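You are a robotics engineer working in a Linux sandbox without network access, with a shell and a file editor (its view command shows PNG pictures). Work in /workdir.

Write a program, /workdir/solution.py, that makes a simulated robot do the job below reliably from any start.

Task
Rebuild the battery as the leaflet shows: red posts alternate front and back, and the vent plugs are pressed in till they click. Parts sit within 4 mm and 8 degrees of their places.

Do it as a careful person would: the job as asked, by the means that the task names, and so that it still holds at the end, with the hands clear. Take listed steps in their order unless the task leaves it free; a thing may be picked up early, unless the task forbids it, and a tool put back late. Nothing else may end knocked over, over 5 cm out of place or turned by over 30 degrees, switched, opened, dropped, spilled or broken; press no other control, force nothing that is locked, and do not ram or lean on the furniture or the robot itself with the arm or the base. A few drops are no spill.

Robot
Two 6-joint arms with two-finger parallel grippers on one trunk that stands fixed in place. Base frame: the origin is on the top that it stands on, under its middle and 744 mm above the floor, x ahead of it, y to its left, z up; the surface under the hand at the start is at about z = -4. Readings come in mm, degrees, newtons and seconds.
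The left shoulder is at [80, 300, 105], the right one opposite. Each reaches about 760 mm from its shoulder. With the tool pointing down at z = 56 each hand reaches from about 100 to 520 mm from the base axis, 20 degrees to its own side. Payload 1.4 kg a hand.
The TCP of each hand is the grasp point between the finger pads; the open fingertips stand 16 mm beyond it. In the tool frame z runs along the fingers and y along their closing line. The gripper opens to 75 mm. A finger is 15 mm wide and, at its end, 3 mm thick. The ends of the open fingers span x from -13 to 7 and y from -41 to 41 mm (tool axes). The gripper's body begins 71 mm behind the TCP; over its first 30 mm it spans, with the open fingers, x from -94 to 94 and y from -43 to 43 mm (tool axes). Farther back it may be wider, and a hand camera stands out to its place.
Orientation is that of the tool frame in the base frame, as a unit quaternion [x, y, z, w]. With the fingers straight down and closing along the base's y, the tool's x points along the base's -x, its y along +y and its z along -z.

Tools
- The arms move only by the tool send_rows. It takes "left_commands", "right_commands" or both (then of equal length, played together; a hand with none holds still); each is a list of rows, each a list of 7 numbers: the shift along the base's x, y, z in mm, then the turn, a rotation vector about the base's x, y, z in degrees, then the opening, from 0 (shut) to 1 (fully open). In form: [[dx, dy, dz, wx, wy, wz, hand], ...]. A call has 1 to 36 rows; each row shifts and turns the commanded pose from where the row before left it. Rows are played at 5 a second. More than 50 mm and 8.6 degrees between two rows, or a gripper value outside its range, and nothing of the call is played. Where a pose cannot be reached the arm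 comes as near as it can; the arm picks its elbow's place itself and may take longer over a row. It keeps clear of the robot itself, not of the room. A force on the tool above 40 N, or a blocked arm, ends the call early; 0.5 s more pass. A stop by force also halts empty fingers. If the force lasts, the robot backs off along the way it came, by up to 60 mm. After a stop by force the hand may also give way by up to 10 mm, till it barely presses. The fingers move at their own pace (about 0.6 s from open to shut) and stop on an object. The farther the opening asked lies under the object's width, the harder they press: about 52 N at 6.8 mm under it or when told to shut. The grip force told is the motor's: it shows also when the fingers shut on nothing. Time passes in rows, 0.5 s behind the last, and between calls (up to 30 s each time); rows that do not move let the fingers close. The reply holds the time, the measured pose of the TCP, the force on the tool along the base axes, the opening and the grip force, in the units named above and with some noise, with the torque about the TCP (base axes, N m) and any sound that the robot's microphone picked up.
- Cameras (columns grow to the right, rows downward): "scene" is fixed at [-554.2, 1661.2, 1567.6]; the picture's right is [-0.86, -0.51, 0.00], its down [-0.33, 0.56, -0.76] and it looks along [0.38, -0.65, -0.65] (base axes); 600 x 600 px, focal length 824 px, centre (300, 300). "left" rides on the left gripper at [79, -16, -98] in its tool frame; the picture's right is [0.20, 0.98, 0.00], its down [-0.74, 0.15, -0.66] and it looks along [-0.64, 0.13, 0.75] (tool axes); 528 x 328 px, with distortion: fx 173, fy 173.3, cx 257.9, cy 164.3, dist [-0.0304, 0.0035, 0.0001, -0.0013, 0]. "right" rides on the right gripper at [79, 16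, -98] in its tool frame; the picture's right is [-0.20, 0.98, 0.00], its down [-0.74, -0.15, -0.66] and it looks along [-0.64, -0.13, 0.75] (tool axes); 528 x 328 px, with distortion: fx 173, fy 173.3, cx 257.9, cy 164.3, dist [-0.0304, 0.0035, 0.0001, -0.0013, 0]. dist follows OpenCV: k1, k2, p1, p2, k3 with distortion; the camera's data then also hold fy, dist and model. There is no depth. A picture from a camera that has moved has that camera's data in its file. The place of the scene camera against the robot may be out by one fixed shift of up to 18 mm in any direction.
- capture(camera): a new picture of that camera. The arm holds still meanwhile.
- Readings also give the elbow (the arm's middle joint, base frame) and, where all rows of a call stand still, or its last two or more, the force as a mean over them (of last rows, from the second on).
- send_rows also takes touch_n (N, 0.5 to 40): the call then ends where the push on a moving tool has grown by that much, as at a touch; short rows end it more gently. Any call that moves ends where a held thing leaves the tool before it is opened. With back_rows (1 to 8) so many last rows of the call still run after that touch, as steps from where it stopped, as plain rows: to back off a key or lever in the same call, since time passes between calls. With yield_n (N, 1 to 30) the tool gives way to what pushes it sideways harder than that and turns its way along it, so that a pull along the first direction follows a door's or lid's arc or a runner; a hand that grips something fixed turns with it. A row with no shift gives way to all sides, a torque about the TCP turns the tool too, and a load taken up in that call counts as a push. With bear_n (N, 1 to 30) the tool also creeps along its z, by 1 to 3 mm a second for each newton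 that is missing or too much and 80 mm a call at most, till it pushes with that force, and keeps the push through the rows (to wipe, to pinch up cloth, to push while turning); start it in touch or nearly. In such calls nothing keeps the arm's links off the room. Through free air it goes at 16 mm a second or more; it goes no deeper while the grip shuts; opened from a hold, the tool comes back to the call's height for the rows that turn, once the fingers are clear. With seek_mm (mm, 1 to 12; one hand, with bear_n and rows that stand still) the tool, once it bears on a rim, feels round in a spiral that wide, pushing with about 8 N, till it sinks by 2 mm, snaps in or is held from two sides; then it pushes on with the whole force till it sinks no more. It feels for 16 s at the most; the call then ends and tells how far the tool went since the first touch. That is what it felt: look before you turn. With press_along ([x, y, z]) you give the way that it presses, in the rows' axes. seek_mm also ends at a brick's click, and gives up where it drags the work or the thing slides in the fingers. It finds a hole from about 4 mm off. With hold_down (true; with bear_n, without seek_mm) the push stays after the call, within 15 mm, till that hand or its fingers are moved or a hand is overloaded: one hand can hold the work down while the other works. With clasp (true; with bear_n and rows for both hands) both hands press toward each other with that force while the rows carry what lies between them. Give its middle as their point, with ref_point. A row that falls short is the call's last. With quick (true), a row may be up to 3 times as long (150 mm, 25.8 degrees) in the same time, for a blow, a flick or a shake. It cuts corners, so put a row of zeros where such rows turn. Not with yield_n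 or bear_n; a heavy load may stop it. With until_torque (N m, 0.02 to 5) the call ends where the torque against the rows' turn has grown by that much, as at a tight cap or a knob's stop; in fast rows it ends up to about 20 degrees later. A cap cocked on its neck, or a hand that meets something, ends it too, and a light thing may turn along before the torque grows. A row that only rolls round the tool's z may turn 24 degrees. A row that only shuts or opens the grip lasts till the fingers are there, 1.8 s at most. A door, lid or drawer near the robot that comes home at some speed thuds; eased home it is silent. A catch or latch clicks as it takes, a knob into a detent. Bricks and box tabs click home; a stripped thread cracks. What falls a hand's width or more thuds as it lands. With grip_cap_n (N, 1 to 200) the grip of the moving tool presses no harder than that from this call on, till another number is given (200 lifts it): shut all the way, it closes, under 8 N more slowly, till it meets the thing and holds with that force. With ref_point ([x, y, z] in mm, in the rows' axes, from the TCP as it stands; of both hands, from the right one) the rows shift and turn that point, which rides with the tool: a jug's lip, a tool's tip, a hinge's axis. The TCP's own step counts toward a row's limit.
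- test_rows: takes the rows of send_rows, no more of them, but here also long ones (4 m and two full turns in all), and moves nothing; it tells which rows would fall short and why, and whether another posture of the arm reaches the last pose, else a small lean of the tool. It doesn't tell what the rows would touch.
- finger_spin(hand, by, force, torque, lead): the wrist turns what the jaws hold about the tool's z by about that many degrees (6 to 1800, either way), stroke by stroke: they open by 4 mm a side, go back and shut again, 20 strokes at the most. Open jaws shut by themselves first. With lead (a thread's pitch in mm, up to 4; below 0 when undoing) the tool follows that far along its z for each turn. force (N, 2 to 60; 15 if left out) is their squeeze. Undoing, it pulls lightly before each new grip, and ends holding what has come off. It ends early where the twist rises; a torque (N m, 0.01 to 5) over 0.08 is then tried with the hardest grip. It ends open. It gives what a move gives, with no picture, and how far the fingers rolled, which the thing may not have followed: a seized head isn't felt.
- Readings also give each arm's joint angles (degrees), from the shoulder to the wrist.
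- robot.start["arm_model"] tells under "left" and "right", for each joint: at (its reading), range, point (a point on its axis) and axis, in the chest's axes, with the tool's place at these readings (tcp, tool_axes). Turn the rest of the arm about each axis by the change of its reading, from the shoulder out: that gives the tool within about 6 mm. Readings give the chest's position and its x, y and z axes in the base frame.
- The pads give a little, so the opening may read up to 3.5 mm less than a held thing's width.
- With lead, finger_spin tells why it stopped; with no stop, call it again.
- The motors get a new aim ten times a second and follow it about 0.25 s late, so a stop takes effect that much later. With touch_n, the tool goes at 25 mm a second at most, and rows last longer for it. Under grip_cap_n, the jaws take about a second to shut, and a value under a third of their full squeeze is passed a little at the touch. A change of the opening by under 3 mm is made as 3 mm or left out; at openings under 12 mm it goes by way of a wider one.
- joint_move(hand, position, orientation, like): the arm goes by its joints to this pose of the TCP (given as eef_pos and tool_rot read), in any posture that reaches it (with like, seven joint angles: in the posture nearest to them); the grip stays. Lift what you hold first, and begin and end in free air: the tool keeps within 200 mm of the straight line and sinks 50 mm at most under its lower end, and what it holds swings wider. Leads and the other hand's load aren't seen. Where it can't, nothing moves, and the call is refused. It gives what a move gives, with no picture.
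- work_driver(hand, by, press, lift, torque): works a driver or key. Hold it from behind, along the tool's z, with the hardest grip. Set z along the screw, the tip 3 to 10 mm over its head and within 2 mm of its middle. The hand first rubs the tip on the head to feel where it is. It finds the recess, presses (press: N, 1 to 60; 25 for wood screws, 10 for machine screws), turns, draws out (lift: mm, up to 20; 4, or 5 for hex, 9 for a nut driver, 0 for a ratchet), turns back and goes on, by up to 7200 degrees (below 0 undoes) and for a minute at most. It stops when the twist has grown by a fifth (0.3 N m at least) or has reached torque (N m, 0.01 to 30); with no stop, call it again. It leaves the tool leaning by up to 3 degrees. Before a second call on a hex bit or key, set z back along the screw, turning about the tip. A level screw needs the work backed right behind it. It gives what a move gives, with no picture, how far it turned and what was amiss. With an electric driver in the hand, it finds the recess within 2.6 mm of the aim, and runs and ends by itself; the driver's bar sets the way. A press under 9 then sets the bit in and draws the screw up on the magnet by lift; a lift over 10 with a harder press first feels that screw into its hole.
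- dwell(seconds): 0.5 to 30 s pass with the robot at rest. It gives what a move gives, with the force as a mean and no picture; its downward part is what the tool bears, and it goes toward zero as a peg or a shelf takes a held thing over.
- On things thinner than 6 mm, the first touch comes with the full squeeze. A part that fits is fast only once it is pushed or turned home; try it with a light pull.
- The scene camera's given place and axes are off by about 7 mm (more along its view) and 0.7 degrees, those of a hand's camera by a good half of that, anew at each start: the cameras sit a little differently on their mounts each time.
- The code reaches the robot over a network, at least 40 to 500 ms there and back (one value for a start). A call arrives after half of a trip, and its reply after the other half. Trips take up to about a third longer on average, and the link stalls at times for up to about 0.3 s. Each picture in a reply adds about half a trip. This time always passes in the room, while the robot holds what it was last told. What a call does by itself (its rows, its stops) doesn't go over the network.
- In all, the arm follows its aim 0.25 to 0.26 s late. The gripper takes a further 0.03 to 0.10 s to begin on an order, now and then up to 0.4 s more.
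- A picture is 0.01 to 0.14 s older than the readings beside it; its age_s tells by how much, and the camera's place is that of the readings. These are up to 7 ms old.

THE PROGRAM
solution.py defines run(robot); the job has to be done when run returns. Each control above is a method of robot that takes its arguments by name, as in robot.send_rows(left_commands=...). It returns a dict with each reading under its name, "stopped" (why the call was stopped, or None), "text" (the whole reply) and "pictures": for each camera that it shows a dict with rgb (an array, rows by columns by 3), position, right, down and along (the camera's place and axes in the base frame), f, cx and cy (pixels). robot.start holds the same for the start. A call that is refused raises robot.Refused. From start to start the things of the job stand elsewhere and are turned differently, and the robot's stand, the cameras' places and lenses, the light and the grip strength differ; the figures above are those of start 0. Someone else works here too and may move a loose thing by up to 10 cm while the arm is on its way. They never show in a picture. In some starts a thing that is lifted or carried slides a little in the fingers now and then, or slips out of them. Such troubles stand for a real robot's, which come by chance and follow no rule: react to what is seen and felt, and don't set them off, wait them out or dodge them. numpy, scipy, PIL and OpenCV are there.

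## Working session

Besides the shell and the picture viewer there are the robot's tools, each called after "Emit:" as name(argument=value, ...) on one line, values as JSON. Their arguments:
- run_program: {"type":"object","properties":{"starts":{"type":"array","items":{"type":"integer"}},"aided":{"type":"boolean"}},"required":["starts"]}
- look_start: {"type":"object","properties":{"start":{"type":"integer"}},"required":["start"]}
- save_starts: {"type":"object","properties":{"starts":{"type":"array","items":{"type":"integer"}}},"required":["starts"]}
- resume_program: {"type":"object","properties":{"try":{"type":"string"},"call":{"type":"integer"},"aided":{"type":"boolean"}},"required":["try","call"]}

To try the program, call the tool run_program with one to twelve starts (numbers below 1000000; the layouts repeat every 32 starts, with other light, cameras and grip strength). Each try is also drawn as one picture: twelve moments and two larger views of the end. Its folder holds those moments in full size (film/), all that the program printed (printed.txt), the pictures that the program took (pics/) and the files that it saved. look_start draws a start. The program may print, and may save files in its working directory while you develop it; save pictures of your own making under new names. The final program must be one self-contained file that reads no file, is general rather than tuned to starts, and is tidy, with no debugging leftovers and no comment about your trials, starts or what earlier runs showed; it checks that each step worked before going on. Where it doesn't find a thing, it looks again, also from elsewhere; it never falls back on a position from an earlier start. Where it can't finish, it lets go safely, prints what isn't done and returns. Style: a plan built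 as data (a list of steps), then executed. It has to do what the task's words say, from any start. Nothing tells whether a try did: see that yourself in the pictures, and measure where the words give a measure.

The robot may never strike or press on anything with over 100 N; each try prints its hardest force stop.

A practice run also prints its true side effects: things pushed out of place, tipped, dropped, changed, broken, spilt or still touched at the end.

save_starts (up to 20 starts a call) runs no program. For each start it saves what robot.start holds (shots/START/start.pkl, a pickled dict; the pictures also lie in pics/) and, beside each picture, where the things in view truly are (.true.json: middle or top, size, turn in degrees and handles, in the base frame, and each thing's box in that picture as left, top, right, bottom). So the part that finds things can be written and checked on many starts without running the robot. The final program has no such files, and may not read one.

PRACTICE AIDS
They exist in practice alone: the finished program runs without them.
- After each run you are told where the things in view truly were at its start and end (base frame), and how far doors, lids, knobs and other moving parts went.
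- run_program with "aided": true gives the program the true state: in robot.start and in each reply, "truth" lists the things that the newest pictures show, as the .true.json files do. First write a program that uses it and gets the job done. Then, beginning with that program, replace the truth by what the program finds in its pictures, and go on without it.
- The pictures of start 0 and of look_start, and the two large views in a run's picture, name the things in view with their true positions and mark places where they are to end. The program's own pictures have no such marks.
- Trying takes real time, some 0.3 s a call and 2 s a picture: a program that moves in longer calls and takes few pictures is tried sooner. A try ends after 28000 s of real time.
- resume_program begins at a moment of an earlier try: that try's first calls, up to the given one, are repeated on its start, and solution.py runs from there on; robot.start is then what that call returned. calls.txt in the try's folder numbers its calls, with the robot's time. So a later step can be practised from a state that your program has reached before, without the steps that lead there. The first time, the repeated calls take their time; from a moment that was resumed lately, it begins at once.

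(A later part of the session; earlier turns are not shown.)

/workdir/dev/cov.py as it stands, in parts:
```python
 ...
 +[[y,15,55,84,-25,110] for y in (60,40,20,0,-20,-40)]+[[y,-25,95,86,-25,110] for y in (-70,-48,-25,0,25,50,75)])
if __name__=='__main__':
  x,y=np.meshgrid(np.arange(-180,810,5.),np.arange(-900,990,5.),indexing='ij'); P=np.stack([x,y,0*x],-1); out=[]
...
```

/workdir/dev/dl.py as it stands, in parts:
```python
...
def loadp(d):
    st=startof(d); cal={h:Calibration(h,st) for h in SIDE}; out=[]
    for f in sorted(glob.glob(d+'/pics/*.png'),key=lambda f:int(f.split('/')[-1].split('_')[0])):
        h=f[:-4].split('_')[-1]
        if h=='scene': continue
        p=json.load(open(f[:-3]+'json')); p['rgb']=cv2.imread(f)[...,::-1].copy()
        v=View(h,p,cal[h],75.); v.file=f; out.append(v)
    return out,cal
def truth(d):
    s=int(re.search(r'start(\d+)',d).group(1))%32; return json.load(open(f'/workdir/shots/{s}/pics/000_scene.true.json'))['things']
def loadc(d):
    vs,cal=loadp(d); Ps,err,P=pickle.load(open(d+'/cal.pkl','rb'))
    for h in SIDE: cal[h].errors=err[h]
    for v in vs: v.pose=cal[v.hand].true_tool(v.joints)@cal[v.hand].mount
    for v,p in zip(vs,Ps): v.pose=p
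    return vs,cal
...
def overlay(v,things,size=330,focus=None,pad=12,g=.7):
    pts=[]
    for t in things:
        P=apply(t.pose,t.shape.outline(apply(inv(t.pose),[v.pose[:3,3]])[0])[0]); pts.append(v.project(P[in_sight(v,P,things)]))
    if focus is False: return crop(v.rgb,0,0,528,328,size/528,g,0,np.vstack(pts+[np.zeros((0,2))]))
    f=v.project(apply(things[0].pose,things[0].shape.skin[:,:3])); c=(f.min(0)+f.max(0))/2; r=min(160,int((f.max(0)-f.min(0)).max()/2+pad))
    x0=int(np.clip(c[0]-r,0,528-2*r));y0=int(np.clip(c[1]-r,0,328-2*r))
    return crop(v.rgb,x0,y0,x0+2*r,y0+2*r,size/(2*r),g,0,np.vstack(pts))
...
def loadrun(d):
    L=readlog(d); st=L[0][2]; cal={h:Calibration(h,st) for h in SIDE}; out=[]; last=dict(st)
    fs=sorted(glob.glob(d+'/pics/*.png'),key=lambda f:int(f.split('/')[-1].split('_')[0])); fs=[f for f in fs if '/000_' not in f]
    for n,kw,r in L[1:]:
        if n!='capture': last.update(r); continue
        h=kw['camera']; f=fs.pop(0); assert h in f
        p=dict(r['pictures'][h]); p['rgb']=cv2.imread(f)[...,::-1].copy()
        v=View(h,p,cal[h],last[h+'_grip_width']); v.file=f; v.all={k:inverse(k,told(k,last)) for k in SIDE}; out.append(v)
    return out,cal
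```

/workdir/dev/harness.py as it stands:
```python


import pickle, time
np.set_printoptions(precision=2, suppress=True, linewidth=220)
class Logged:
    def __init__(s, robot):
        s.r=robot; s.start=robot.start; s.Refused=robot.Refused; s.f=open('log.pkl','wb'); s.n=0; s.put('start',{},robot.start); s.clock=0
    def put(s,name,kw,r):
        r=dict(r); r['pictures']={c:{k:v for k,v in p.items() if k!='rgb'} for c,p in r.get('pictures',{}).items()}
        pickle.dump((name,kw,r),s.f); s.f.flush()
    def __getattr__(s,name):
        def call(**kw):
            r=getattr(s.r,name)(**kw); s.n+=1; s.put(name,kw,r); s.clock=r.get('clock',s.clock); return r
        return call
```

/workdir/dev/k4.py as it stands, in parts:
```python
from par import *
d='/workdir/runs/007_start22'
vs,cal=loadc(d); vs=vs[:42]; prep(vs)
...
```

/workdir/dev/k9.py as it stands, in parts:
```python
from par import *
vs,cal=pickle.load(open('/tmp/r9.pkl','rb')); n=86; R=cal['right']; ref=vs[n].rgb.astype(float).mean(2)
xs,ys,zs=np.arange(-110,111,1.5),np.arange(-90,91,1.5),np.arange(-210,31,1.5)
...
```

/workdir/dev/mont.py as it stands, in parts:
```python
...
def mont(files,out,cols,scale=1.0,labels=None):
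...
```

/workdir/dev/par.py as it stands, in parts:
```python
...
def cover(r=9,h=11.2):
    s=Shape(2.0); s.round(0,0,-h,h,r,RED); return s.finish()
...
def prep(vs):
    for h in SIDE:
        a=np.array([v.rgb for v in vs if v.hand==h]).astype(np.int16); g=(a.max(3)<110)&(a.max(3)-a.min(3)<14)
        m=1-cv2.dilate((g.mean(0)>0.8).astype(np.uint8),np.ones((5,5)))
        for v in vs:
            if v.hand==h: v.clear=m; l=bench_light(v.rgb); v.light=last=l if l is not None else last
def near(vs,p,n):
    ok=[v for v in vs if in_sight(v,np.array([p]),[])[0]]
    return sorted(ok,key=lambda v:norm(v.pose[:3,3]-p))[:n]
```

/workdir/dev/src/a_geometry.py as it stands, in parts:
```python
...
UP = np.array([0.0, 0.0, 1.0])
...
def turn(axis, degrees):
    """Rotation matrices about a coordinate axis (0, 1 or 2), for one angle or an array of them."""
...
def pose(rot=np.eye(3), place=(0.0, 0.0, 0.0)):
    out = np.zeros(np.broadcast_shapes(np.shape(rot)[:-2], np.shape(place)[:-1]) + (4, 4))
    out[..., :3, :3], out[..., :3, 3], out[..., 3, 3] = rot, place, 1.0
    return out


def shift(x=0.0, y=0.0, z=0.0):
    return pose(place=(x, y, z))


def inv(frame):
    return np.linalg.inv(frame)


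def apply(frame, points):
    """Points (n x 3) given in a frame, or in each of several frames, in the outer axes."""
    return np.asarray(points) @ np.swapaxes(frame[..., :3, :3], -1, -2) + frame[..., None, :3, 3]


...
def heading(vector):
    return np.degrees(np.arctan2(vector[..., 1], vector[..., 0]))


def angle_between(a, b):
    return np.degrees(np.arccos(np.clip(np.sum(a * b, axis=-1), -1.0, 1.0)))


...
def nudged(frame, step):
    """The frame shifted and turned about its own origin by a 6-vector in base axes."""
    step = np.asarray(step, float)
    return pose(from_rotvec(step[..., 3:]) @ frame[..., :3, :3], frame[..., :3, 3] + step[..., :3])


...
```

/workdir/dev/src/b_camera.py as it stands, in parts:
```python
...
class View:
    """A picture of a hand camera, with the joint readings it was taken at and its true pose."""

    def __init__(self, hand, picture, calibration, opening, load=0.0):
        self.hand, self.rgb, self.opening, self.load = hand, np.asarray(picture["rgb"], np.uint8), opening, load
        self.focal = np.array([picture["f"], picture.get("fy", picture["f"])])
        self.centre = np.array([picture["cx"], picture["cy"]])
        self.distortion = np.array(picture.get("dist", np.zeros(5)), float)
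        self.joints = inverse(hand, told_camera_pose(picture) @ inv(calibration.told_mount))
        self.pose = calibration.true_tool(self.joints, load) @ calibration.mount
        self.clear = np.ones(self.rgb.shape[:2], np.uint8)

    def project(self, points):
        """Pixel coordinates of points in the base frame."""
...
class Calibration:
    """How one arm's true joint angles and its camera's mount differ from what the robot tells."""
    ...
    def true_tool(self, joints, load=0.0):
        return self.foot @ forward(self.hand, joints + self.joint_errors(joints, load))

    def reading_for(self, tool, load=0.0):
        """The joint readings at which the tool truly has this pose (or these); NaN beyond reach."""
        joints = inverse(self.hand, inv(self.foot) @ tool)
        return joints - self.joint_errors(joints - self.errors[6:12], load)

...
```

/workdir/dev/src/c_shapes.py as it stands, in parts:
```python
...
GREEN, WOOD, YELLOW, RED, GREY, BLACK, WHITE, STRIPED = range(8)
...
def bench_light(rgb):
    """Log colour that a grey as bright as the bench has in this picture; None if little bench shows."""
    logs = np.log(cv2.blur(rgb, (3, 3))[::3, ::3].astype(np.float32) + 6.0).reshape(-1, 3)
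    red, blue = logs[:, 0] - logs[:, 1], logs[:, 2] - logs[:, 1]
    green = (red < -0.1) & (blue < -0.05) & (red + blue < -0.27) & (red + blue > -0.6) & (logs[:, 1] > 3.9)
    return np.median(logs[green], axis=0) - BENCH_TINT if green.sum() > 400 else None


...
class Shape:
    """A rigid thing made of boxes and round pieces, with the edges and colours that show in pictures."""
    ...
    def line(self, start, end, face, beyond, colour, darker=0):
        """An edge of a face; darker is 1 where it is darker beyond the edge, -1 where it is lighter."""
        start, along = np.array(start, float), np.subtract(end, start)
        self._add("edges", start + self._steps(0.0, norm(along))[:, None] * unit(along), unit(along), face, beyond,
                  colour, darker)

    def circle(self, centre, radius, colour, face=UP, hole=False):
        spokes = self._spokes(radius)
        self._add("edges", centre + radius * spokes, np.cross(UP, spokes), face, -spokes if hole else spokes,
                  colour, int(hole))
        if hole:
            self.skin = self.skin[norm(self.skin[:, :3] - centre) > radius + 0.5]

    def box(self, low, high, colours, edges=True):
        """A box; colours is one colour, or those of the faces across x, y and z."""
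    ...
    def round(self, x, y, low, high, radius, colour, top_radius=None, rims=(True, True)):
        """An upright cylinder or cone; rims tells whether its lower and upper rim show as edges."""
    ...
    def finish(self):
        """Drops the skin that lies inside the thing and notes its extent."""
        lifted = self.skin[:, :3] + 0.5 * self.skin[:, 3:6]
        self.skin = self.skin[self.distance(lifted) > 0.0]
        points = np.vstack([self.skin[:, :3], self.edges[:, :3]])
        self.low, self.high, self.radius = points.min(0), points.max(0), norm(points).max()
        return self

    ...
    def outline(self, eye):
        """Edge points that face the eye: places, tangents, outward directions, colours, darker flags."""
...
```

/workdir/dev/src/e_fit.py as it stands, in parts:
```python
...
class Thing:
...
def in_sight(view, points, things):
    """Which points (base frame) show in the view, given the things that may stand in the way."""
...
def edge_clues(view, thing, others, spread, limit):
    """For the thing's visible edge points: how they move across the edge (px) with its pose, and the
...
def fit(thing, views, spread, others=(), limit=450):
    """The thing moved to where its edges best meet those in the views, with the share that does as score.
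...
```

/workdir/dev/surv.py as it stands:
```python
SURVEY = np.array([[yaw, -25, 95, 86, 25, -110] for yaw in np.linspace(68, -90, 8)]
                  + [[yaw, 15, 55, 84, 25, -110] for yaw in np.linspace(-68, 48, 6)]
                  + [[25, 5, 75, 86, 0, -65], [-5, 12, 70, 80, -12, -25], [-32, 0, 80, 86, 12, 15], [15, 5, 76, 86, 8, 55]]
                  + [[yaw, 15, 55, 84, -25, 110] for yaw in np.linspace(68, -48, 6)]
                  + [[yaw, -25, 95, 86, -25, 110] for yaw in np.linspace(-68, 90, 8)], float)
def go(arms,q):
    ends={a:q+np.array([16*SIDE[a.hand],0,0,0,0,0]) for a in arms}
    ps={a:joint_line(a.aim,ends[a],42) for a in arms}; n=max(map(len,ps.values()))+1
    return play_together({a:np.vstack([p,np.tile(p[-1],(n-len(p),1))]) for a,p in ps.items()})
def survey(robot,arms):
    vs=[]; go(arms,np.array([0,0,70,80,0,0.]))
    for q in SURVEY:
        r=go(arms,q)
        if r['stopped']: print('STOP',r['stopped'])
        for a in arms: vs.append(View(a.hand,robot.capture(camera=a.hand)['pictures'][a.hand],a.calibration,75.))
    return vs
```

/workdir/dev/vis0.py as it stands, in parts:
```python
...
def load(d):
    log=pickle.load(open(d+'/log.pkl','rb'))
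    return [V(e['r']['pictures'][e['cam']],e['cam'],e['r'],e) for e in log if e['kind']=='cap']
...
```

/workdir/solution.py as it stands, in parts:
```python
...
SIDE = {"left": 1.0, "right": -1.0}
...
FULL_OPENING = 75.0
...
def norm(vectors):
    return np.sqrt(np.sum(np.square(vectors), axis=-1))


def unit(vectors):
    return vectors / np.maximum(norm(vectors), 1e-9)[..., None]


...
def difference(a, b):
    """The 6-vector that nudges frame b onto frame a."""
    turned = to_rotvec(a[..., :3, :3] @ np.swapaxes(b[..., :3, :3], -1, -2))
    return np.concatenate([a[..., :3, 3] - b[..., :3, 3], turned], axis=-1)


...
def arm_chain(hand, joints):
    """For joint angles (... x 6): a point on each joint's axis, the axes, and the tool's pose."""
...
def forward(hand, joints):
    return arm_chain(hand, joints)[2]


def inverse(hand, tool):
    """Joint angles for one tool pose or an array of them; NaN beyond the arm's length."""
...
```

View /workdir/view/a.png

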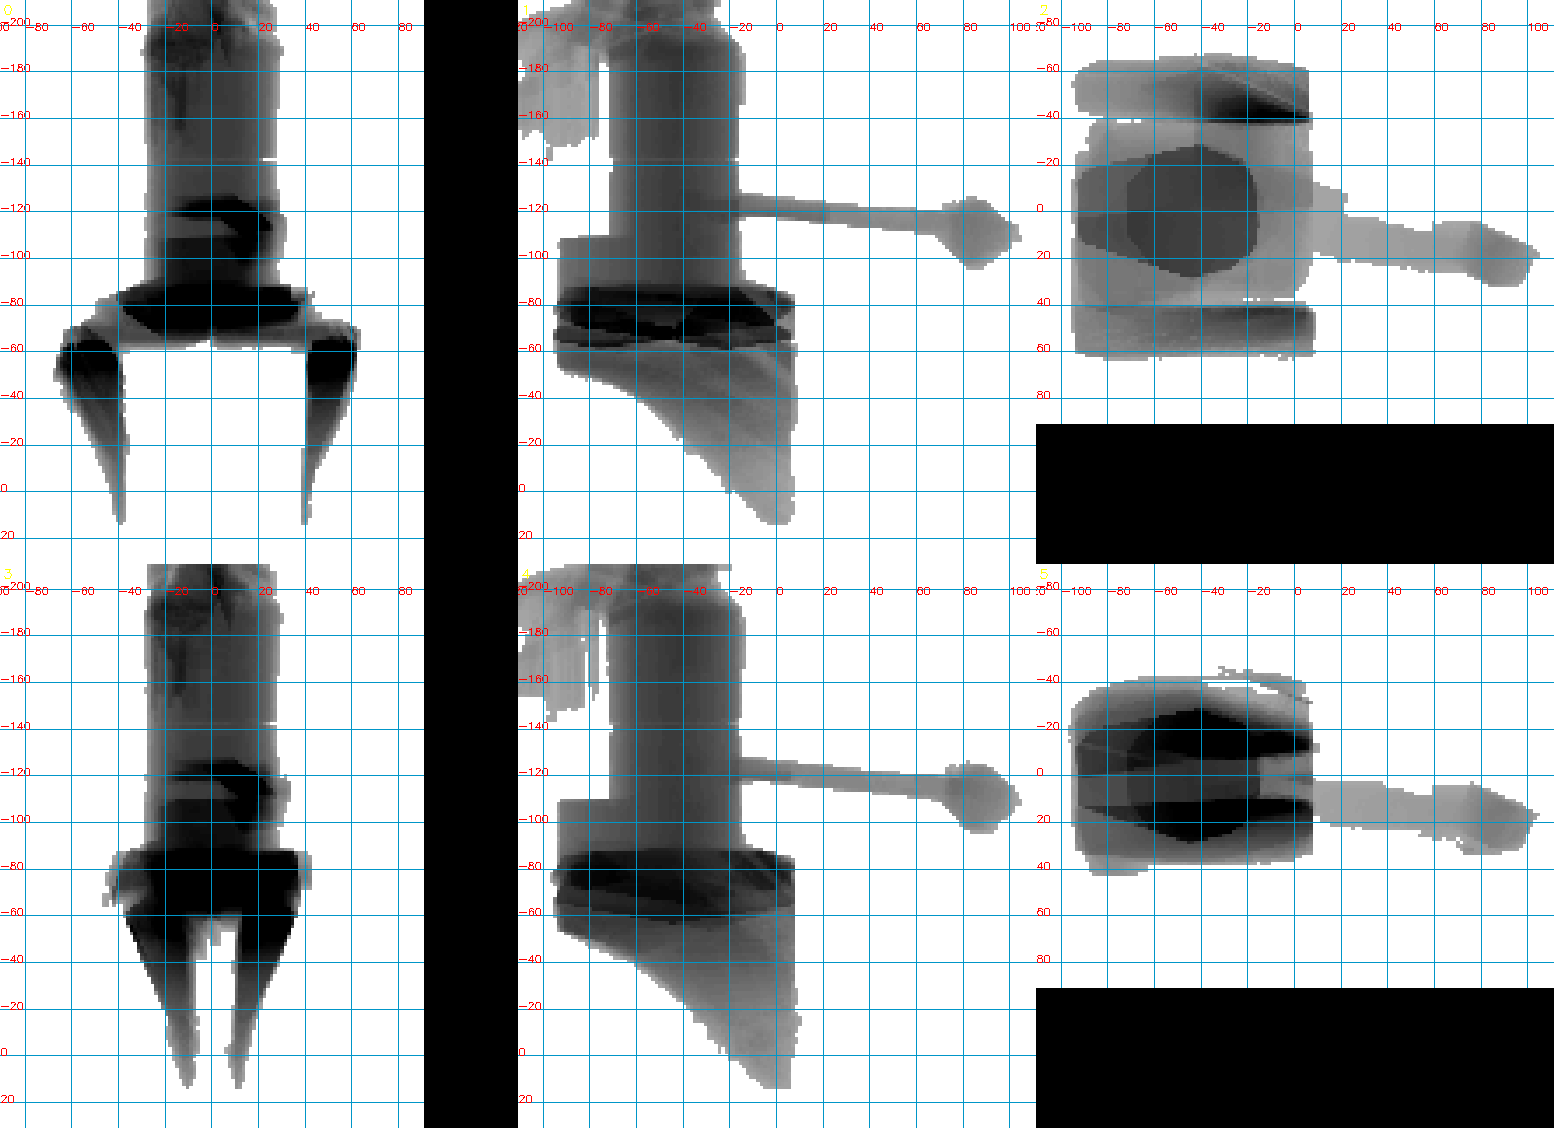

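```bash
cd /workdir/dev && cat > dims.py <<'E'
from par import *
import inspect
def pack(t=12,w=36,h=70,h0=2,t2=9.5,w2=38,h2=72,sw=7,st=11,sz=77,py=25,pr=4.5,tz=105,tr=3,top=110):
    s=Shape(3.0); o=55
    s.box((-t,-w,h0-o),(t,w,h-o),(GREY,STRIPED,STRIPED),edges=False); s.box((-t2,-w2,-o),(t2,w2,h2-o),STRIPED)
    for y,c in ((py,RED),(-py,GREY)):
        s.box((-st,y-sw,h-o),(st,y+sw,sz-o),c); s.round(0,y,sz-o,tz-o,pr,GREY,rims=(c==RED,False)); s.round(0,y,tz-o,top-o,pr,c,tr,rims=(c==RED,True))
    return s.finish()
def refine(fn,obs,fixed={},its=6,init={},sig=2.0,quiet=False):
    par={k:p.default for k,p in inspect.signature(fn).parameters.items()}; par.update(init); par.update(fixed); keys=[k for k in par if k not in fixed]; p0=dict(par)
    par={k:v+.003*(i+1) for i,(k,v) in enumerate(par.items())}
    Ts=[fit(fit(Thing(fn(**par),T),w,[6,6,3,1,1,3]),w,[2,2,2,1,1,2]).pose for T,w in obs]
    nv=sum(len(w) for _,w in obs); N=len(keys)+6*len(obs)+3*nv; off=np.zeros((nv,3))
    for it in range(its):
        S=[fn(**par)]+[fn(**{**par,k:par[k]+.02}) for k in keys]; H=np.zeros((N,N)); g=np.zeros(N); j=0; rs=[]
        for i,(T,(_,w)) in enumerate(zip(Ts,obs)):
            for v in w:
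                Tv=nudged(T,[*off[j],0,0,0]); eye=apply(inv(Tv),[v.pose[:3,3]])[0]; th=Thing(S[0],Tv)
                c=edge_clues(v,th,[],np.zeros((6,6)),99999); j+=1
                if c is None: continue
                O=[apply(Tv,s.outline(eye)[0]) for s in S]; vis=in_sight(v,O[0],[th]); sl,pl,st,wt=c
                b=max(.5,1.2-.2*it); a=st*np.exp(-.5*(pl/b)**2); k=a.argmax(1); r=pl[np.arange(len(k)),k]; ww=a.max(1)*wt/.5**2
                J=np.zeros((len(r),N)); J[:,len(keys)+6*i:][:,:6]=sl; J[:,len(keys)+6*len(obs)+3*(j-1):][:,:3]=sl[:,:3]
                for m,o in enumerate(O[1:]):
                    if o.shape==O[0].shape: J[:,m]=np.sum(np.clip((o-O[0])[vis]/.02,-3,3)*sl[:,:3],1)
                H+=J.T@(J*ww[:,None]); g+=J.T@(ww*r); rs.append(a.max(1))
        pr=np.r_[np.full(len(keys),sig**-2),np.full(6*len(obs),.05),np.full(3*nv,.4**-2)]
        x=np.r_[[par[k]-p0[k] for k in keys],np.zeros(6*len(obs)),off.ravel()]
        C=np.linalg.inv(H+np.diag(pr)); d=C@(g-pr*x)
        for k,e in zip(keys,d): par[k]+=e
        Ts=[nudged(T,d[len(keys)+6*i:][:6]) for i,T in enumerate(Ts)]; off+=d[N-3*nv:].reshape(-1,3)
    print(fn.__name__,'score %.2f'%np.concatenate(rs).mean(),' '.join('%s=%.1f(%.1f)'%(k,par[k],np.sqrt(C[i,i])) for i,k in enumerate(keys))); print(np.array([[*T[:3,3],heading(T[:3,0]),angle_between(T[:3,2],UP)] for T in Ts]))
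    j=0; ims=[]
    for T,(_,w) in zip(Ts,obs):
        for v in w: ims.append(overlay(v,[Thing(fn(**par),nudged(T,[*off[j],0,0,0]))],390,pad=5)); j+=1
    return ims
if __name__=='__main__':
    vs,cal=pickle.load(open('/tmp/r9.pkl','rb')); vs=vs[:86]
    v7,_=loadc('/workdir/runs/007_start22'); v7=v7[:42]; prep(v7); G7=pickle.load(open('/workdir/runs/007_start22/cal.pkl','rb'))[2]
    def O(name,n,run=9,pick=None):
        out=[]
        for t in truth('start16' if run==9 else 'start22'):
            if name in t['name'] and t['tilt'] in(0,180):
                T=(shift(-2,1,6) if run==9 else inv(G7))@pose(turn(2,t['yaw']+180)@turn(0,t['tilt']),t['centre']); out.append((T,near(vs if run==9 else v7,T[:3,3],n)))
        return [out[i] for i in pick] if pick else out
    ims=refine(pack,O('pack',7,9,[2,1,4])+O('pack',5,7,[2]))[:4]
    ims+=refine(lid,O('lid',9))[:4]
    ims+=refine(link,O('link',5,9,[2,0])+O('link',4,7,[1]))[:2]
    ims+=refine(plug,O('plug',6,9,[1,2])+O('vent',5,7,[0]))[:13:12]
    refine(cover,O('cover',5,7))
    T=pose(turn(2,-83),(273,-115,88)); ims+=refine(case,[(T,near(vs,T[:3,3],12))],sig=5)[:4]
    mont(ims,'/workdir/view/a.png',4)
E
python dims.py
```

```text
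pack score 0.62 t=12.0(2.0) w=36.0(2.0) h=70.5(0.2) h0=2.0(2.0) t2=9.9(0.0) w2=37.9(0.0) h2=71.7(0.2) sw=6.9(0.0) st=11.4(0.0) sz=77.0(0.2) py=25.0(0.0) pr=4.4(0.0) tz=107.3(0.2) tr=2.6(0.0) top=109.7(0.2)
[[ 290.81  130.79   63.52  143.02    0.15]
 [ 138.8   158.26   55.97    6.43    0.65]
 [ 115.99 -131.11   55.26 -159.98    0.24]
 [ 198.63   36.08   55.87   98.84    0.25]]
lid score 0.80 l=93.1(0.1) w=46.5(0.1) top=2.6(1.1) hr=5.8(0.0) nr=8.5(0.0) ni=5.7(0.0) nt=12.8(1.1) py=25.1(0.0) pitch=29.0(0.0) bot=-11.4(1.1)
[[ 433.57 -347.93   24.99   97.01    0.06]]
link score 0.58 h=5.5(0.1) r=8.0(0.0) ri=5.3(0.0) bw=5.7(0.0) bl=-5.5(0.2) bt=4.9(0.1) p=14.5(0.0)
[[ 230.11 -260.38   11.33  174.38    0.11]
 [ 349.67   -3.63    5.42  150.07    2.11]
 [ 148.36  -82.88    5.62   18.99    1.26]]
plug score 0.67 r=8.9(0.0) z=-1.4(0.2) sr=6.0(0.1) cz=-8.5(2.0) tr=4.6(0.1) top=9.6(0.2)
[[ 332.95 -300.05   18.14  -83.      1.6 ]
 [ 337.67 -339.8    18.22  -83.13    0.84]
 [ 294.43 -242.28   10.83  164.09  178.15]]
cover score 0.93 r=8.9(0.0) h=10.5(0.1)
[[ 336.56 -336.73   16.49  178.1     0.27]]
case score 0.26 l=89.2(0.2) w=42.4(0.1) h=89.1(0.4) wall=3.5(0.1) pt=1.5(0.0) pitch=29.2(0.0) ll=55.7(0.5) l0=19.6(0.3) l1=64.4(0.5)
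[[ 279.27 -113.56   89.53  -82.67    0.1 ]]
```

View /workdir/view/a.png

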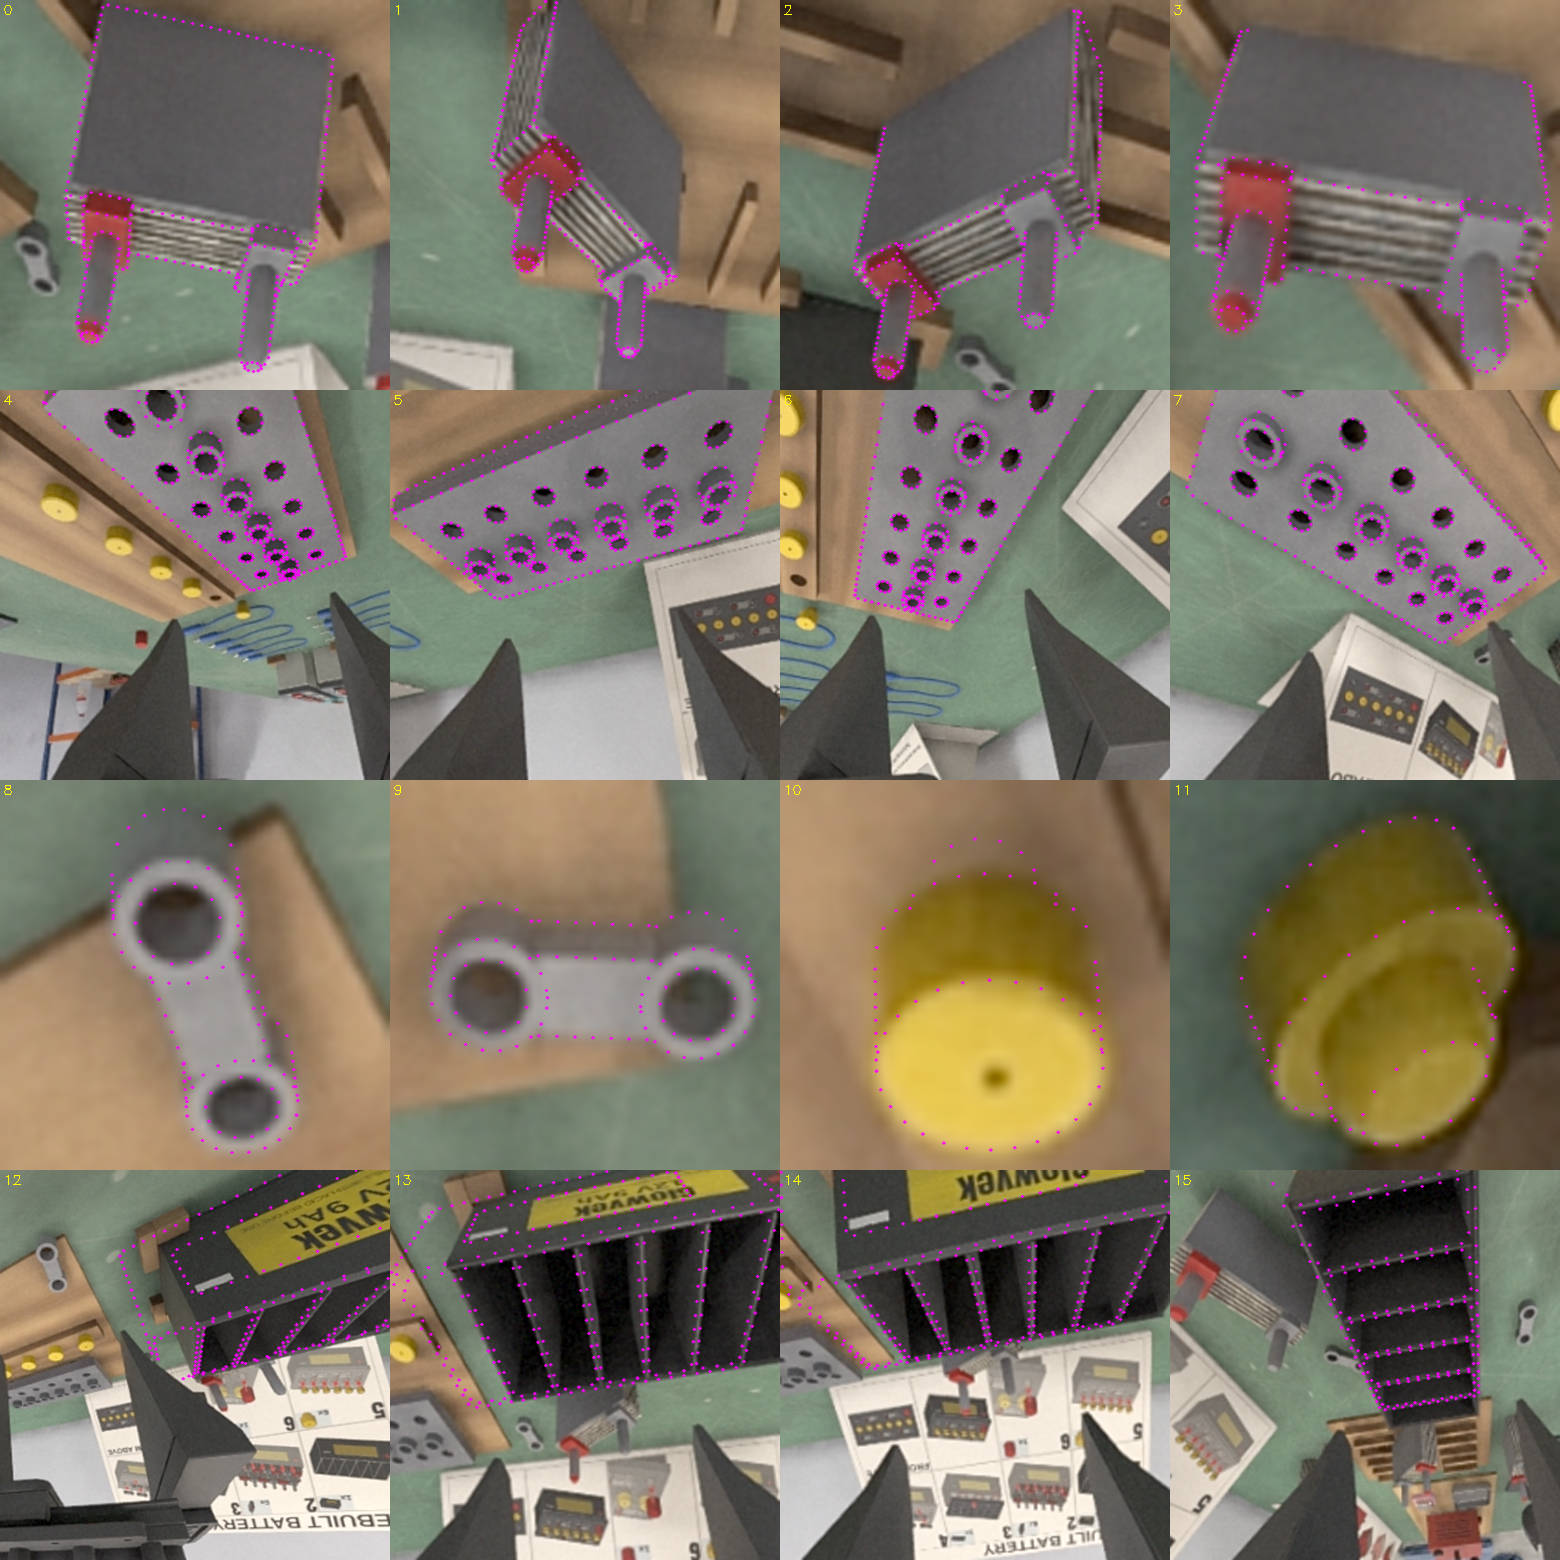

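```bash
cd /workdir/dev && cat > dims2.py <<'E'
from dims import *
vs,cal=pickle.load(open('/tmp/r9.pkl','rb')); vs=vs[:86]
v7,_=loadc('/workdir/runs/007_start22'); v7=v7[:42]; prep(v7)
def case(l=89,w=42.5,h=88,wall=3,pt=1,pitch=29,ll=50,l0=22,l1=62,lx=0):
    s=Shape(8.0); s.box((-l,-w,-h),(l,w,0),BLACK)
    for k in range(6):
        a,b=(k-3)*pitch+pt,(k-2)*pitch-pt; v=w-wall
        s.line((a,-v,0),(a,v,0),UP,(1,0,0),BLACK,1); s.line((b,-v,0),(b,v,0),UP,(-1,0,0),BLACK,1)
        for y in(-1,1): s.line((a,y*v,0),(b,y*v,0),UP,(0,-y,0),BLACK,1)
    for x in(-1,1): s.line((lx+x*ll,-w,-l1),(lx+x*ll,-w,-l0),(0,-1,0),(x,0,0),YELLOW,1)
    for z,f in((-l1,-1),(-l0,1)): s.line((lx-ll,-w,z),(lx+ll,-w,z),(0,-1,0),f*UP,YELLOW,1)
    return s.finish()
T=pose(turn(2,-83),(276,-85,86)); T2=pose(turn(2,-96),(305,-135,86))
ims=refine(case,[(T,near(vs,T[:3,3],16)),(T2,near(v7,T2[:3,3],10))],sig=5,its=12)
mont(ims[:4]+ims[6:10]+ims[16:20],'/workdir/view/a.png',4)
E
python dims2.py
```

```text
case score 0.30 l=88.9(0.1) w=42.8(0.0) h=89.3(0.2) wall=4.3(0.1) pt=1.8(0.0) pitch=29.1(0.0) ll=52.2(0.2) l0=23.6(0.1) l1=62.1(0.2) lx=-0.2(0.2)
[[ 275.01  -85.19   89.89  -83.1     0.3 ]
 [ 298.3  -127.24   89.89  -95.46    0.34]]
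```

View /workdir/view/a.png

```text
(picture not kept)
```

```bash
cd /workdir/dev && sed -i 's/(305,-135,86)/(283,-126,89)/; s/(276,-85,86)/(275,-85,89)/; s/h=88,wall=3,pt=1,pitch=29,ll=50,l0=22/h=89,wall=3,pt=1,pitch=29,ll=52,l0=23/' dims2.py && python dims2.py
```

```text
case score 0.35 l=89.1(0.1) w=42.9(0.0) h=89.3(0.1) wall=4.2(0.1) pt=1.9(0.0) pitch=29.1(0.0) ll=52.1(0.1) l0=23.3(0.2) l1=62.1(0.1) lx=-0.0(0.1)
[[ 275.08  -85.16   89.82  -83.08    0.27]
 [ 286.84 -125.92   90.09  -95.37    0.2 ]]
```

```bash
cd /workdir/dev && cat >> src/c_shapes.py <<'E'


PITCH, POST_OFFSET, CASE_HEIGHT = 29.0, 25.0, 90.0
CELLS = (np.arange(6) - 2.5) * PITCH


def pack_shape():
    """A plate pack standing on end, its red post toward +y."""
    shape = Shape(5.0)
    shape.box((-11.5, -36.5, -54.0), (11.5, 36.5, 15.0), (GREY, STRIPED, STRIPED), edges=False)
    shape.box((-10.3, -37.8, -54.8), (10.3, 37.8, 17.0), STRIPED)
    for y, colour in ((POST_OFFSET, RED), (-POST_OFFSET, GREY)):
        shape.box((-11.4, y - 7.0, 15.5), (11.4, y + 7.0, 22.3), colour)
        shape.round(0.0, y, 22.3, 52.5, 4.45, GREY, rims=(colour == RED, False))
        shape.round(0.0, y, 52.5, 55.0, 4.45, colour, 2.7, rims=(colour == RED, True))
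    return shape.finish()


def lid_shape():
    shape = Shape(6.0)
    shape.box((-93.0, -46.5, -12.0), (93.0, 46.5, 2.0), GREY)
    for x in CELLS:
        shape.round(x, 0.0, 2.0, 12.0, 8.5, GREY)
        shape.circle(np.array([x, 0.0, 12.0]), 5.7, GREY, hole=True)
        for y in (-POST_OFFSET, POST_OFFSET):
            shape.circle(np.array([x, y, 2.0]), 5.8, GREY, hole=True)
    return shape.finish()


def link_shape():
    shape = Shape(2.5)
    shape.box((-9.0, -5.7, -5.2), (9.0, 5.7, 5.2), GREY, edges=False)
    for side in (-1.0, 1.0):
        shape.round(side * PITCH / 2, 0.0, -5.5, 5.5, 8.0, GREY)
        for face in (-1.0, 1.0):
            shape.line((-9.0, 5.7 * side, 5.2 * face), (9.0, 5.7 * side, 5.2 * face), face * UP, (0, side, 0), GREY)
            shape.circle(np.array([side * PITCH / 2, 0.0, 5.5 * face]), 5.35, GREY, face * UP, hole=True)
    return shape.finish()


def plug_shape():
    shape = Shape(2.0)
    shape.round(0.0, 0.0, -1.3, 9.7, 8.9, YELLOW)
    shape.round(0.0, 0.0, -8.0, -1.3, 5.7, YELLOW, rims=(False, False))
    shape.round(0.0, 0.0, -10.5, -8.0, 4.6, YELLOW, 5.7, rims=(True, False))
    return shape.finish()


def cover_shape():
    shape = Shape(2.0)
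    shape.round(0.0, 0.0, -10.5, 10.5, 8.9, RED)
    shape.circle(np.array([0.0, 0.0, -10.5]), 5.3, RED, -UP, hole=True)
    return shape.finish()


def case_shape():
    """The case, with its origin in the middle of its rim, cell 1 toward -x and the label toward -y."""
    shape = Shape(8.0)
    shape.box((-89.0, -43.0, -CASE_HEIGHT), (89.0, 43.0, 0.0), BLACK)
    for side in (-1.0, 1.0):
        for x in CELLS:
            shape.line((x + 13.0 * side, -39.0, 0.0), (x + 13.0 * side, 39.0, 0.0), UP, (-side, 0, 0), STRIPED, 1)
            shape.line((x - 13.0, 39.2 * side, 0.0), (x + 13.0, 39.2 * side, 0.0), UP, (0, -side, 0), STRIPED, 1)
        shape.line((52.0 * side, -43.0, -62.0), (52.0 * side, -43.0, -23.3), (0, -1, 0), (side, 0, 0), YELLOW, 1)
        height = -42.7 + 19.4 * side
        shape.line((-52.0, -43.0, height), (52.0, -43.0, height), (0, -1, 0), side * UP, YELLOW, 1)
    x, y, z = shape.skin[:, :3].T
    shape.skin[(np.abs(x) < 52.0) & (y < -42.0) & (np.abs(z + 42.7) < 19.4), 6] = YELLOW
    return shape.finish()


PACK, LID, LINK, PLUG, COVER, CASE = pack_shape(), lid_shape(), link_shape(), plug_shape(), cover_shape(), case_shape()
E
cat > src/d_arm.py <<'E'


# --------------------------------------------------------------------------------------------------
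# The arms
# --------------------------------------------------------------------------------------------------

# Cross sections of a finger from its tip to its root: z, x of its back, x of its front, thickness.
FINGER = np.array([[14.0, -6.0, 6.5, 2.5], [-15.0, -35.0, 7.5, 7.0], [-39.0, -60.0, 7.5, 17.0],
                   [-54.0, -95.0, 7.5, 23.5], [-72.0, -95.0, 8.0, 23.5]])


def finger_corners(opening):
    """The corners of both fingers' cross sections in tool axes (2 x sections x 4 x 3)."""
    return np.array([[[(x, side * (opening / 2 + y), z) for x in (back, front) for y in (0.0, thickness)]
                      for z, back, front, thickness in FINGER] for side in (-1.0, 1.0)])


def link_balls(hand, joints):
    """Centres of balls of LINK_RADIUS that cover the arm from its shoulder to its wrist."""
    points, axes, _ = arm_chain(hand, joints)
    shoulder, elbow, knuckle, wrist = (points[..., k, None, :] for k in (1, 2, 3, 4))
    crook = elbow + 55.0 * unit(np.cross(knuckle - elbow, axes[..., 1, None, :]))
    shares = np.linspace(0.0, 1.0, 8)[:, None]
    return np.concatenate([shoulder + shares * (elbow - shoulder), crook + shares * (knuckle - crook),
                           (knuckle + wrist) / 2, wrist, wrist + 48.0 * axes[..., 4, None, :]], -2)


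LINK_RADIUS = 48.0


class Arm:
    """One arm with its camera. Paths are lists of joint readings, one for each row."""

    def __init__(self, robot, hand):
        self.robot, self.hand = robot, hand
        self.calibration = Calibration(hand, robot.start)
        self.opening, self.load = FULL_OPENING, 0.0
        self.light = np.log([110.0, 110.0, 110.0])
        self.note(robot.start)
        self.aim, self.command = self.joints, forward(hand, self.joints)

    def note(self, reply):
        hand = self.hand
        told = pose(Rotation.from_quat(reply[hand + "_tool_rot"]).as_matrix(), reply[hand + "_eef_pos"])
        self.joints, self.width = inverse(hand, told), reply[hand + "_grip_width"]

    def tool_at(self, joints):
        return self.calibration.true_tool(joints, self.load)

    @property
    def tool(self):
        return self.tool_at(self.joints)

    def joints_for(self, tool):
        return self.calibration.reading_for(tool, self.load)

    def rows_along(self, path):
        commands = forward(self.hand, path)
        steps = difference(commands, np.concatenate([[self.command], commands[:-1]]))
        self.aim, self.command = path[-1], commands[-1]
        return np.column_stack([steps, np.full(len(steps), self.opening / FULL_OPENING)]).tolist()

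    def play(self, path, **options):
        return play_together({self: np.asarray(path)}, **options)


def play_together(paths, **options):
    """Takes the arms along their paths; returns the last reply."""
    robot, length = next(iter(paths)).robot, len(next(iter(paths.values())))
    for first in range(0, length, 36):
        rows = {arm.hand + "_commands": arm.rows_along(path[first:first + 36]) for arm, path in paths.items()}
        reply = robot.send_rows(**rows, **options)
        for arm in paths:
            arm.note(reply)
        if reply["stopped"]:
            break
    return reply


def joint_line(start, end, stride=40.0):
    """Joint readings from start (left out) to end, in steps of at most stride mm at the tool."""
    shares = np.linspace(0.0, 1.0, 41)
    tools = forward("left", start + shares[:, None] * (end - start))
    steps = difference(tools[1:], tools[:-1])
    way = np.cumsum(np.append(0.0, np.maximum(norm(steps[:, :3]), 5.8 * norm(steps[:, 3:])) + 1e-6))
    marks = np.linspace(0.0, way[-1], int(way[-1] / stride) + 2)[1:]
    return start + np.interp(marks, way, shares)[:, None] * (end - start)


def mask_robot(view, tool, opening, balls):
    """Marks the pixels of the view that its own gripper, or an arm's balls, may cover."""
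    height, width = view.clear.shape
    rays = view.rays(np.mgrid[1.5:width:4, 1.5:height:4].T.reshape(-1, 2))
    centres = balls - view.pose[:3, 3]
    covered = (rays @ centres.T > np.sqrt(np.maximum(norm(centres) ** 2 - LINK_RADIUS ** 2, 1.0))).any(1)
    covered = cv2.resize(covered.reshape(-1, len(range(2, width, 4))).astype(np.uint8), (width, height))
    body = np.array([(x, y, z) for x in (-95.0, 9.0) for y in (-50.0, 50.0) for z in (-62.0, -130.0)])
    fingers = finger_corners(opening)
    for piece in [body, *np.concatenate([fingers[:, 1:], fingers[:, :-1]], 2).reshape(-1, 8, 3)]:
        pixels = np.round(view.project(apply(tool, piece))).astype(np.int32)
        cv2.fillConvexPoly(covered, cv2.convexHull(pixels), 1)
    view.clear = 1 - cv2.dilate(covered, np.ones((5, 5)))
E
python - <<'E'
s=open('/workdir/dev/src/b_camera.py').read()
s=s.replace("def __init__(self, hand, picture, calibration, opening, load=0.0):","def __init__(self, hand, picture, calibration, load):")
s=s.replace("""self.hand, self.rgb, self.opening, self.load = hand, np.asarray(picture["rgb"], np.uint8), opening, load""","""self.hand, self.rgb, self.load = hand, np.asarray(picture["rgb"], np.uint8), load""")
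s=s.replace("        self.clear = np.ones(self.rgb.shape[:2], np.uint8)\n","        self.clear = np.ones(self.rgb.shape[:2], np.uint8)\n        self.light = bench_light(self.rgb)\n")
s=s.replace("    def reading_for(","""    def links(self, joints):
        return apply(self.foot, link_balls(self.hand, joints + self.errors[6:12]))

    def reading_for(""")
open('/workdir/dev/src/b_camera.py','w').write(s)
s=open('/workdir/dev/dl.py').read()
s=s.replace("View(h,p,cal[h],75.)","View(h,p,cal[h],0.)").replace("v=View(h,p,cal[h],last[h+'_grip_width']); v.file=f; v.all={k:inverse(k,told(k,last)) for k in SIDE}; out.append(v)",
"""v=View(h,p,cal[h],0.); v.opening=last[h+'_grip_width']; v.file=f; v.all={k:inverse(k,told(k,last)) for k in SIDE}
        if v.light is None: v.light=[o for o in out if o.hand==h][-1].light
        out.append(v)""")
s+='''def masks(vs,cal):
    for v in vs: mask_robot(v,v.pose@inv(cal[v.hand].mount),v.opening,np.vstack([cal[h].links(v.all[h]) for h in SIDE]))
'''
open('/workdir/dev/dl.py','w').write(s)
E
cat > k10.py <<'E'
from dl import *
vs,cal=pickle.load(open('/tmp/r9.pkl','rb')); t=time.time(); masks(vs,cal); print(time.time()-t)
ims=[]
for i in (0,13,14,29,49,115):
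    v=vs[i]; im=v.rgb[...,::-1].copy(); im[cv2.morphologyEx(v.clear,cv2.MORPH_GRADIENT,np.ones((2,2)))>0]=(255,0,255); ims.append(im)
mont(ims,'/workdir/view/a.png',3)
E
python k10.py
sed -i 's/a.calibration,75.))/a.calibration,0.))/' surv.py
cat > e7.py <<'E'
def run(robot):
    robot=Logged(robot); survey(robot,[Arm(robot,h) for h in SIDE])
E
cat src/*.py harness.py surv.py e7.py > ../solution.py
```

```text
0.3324117660522461
```

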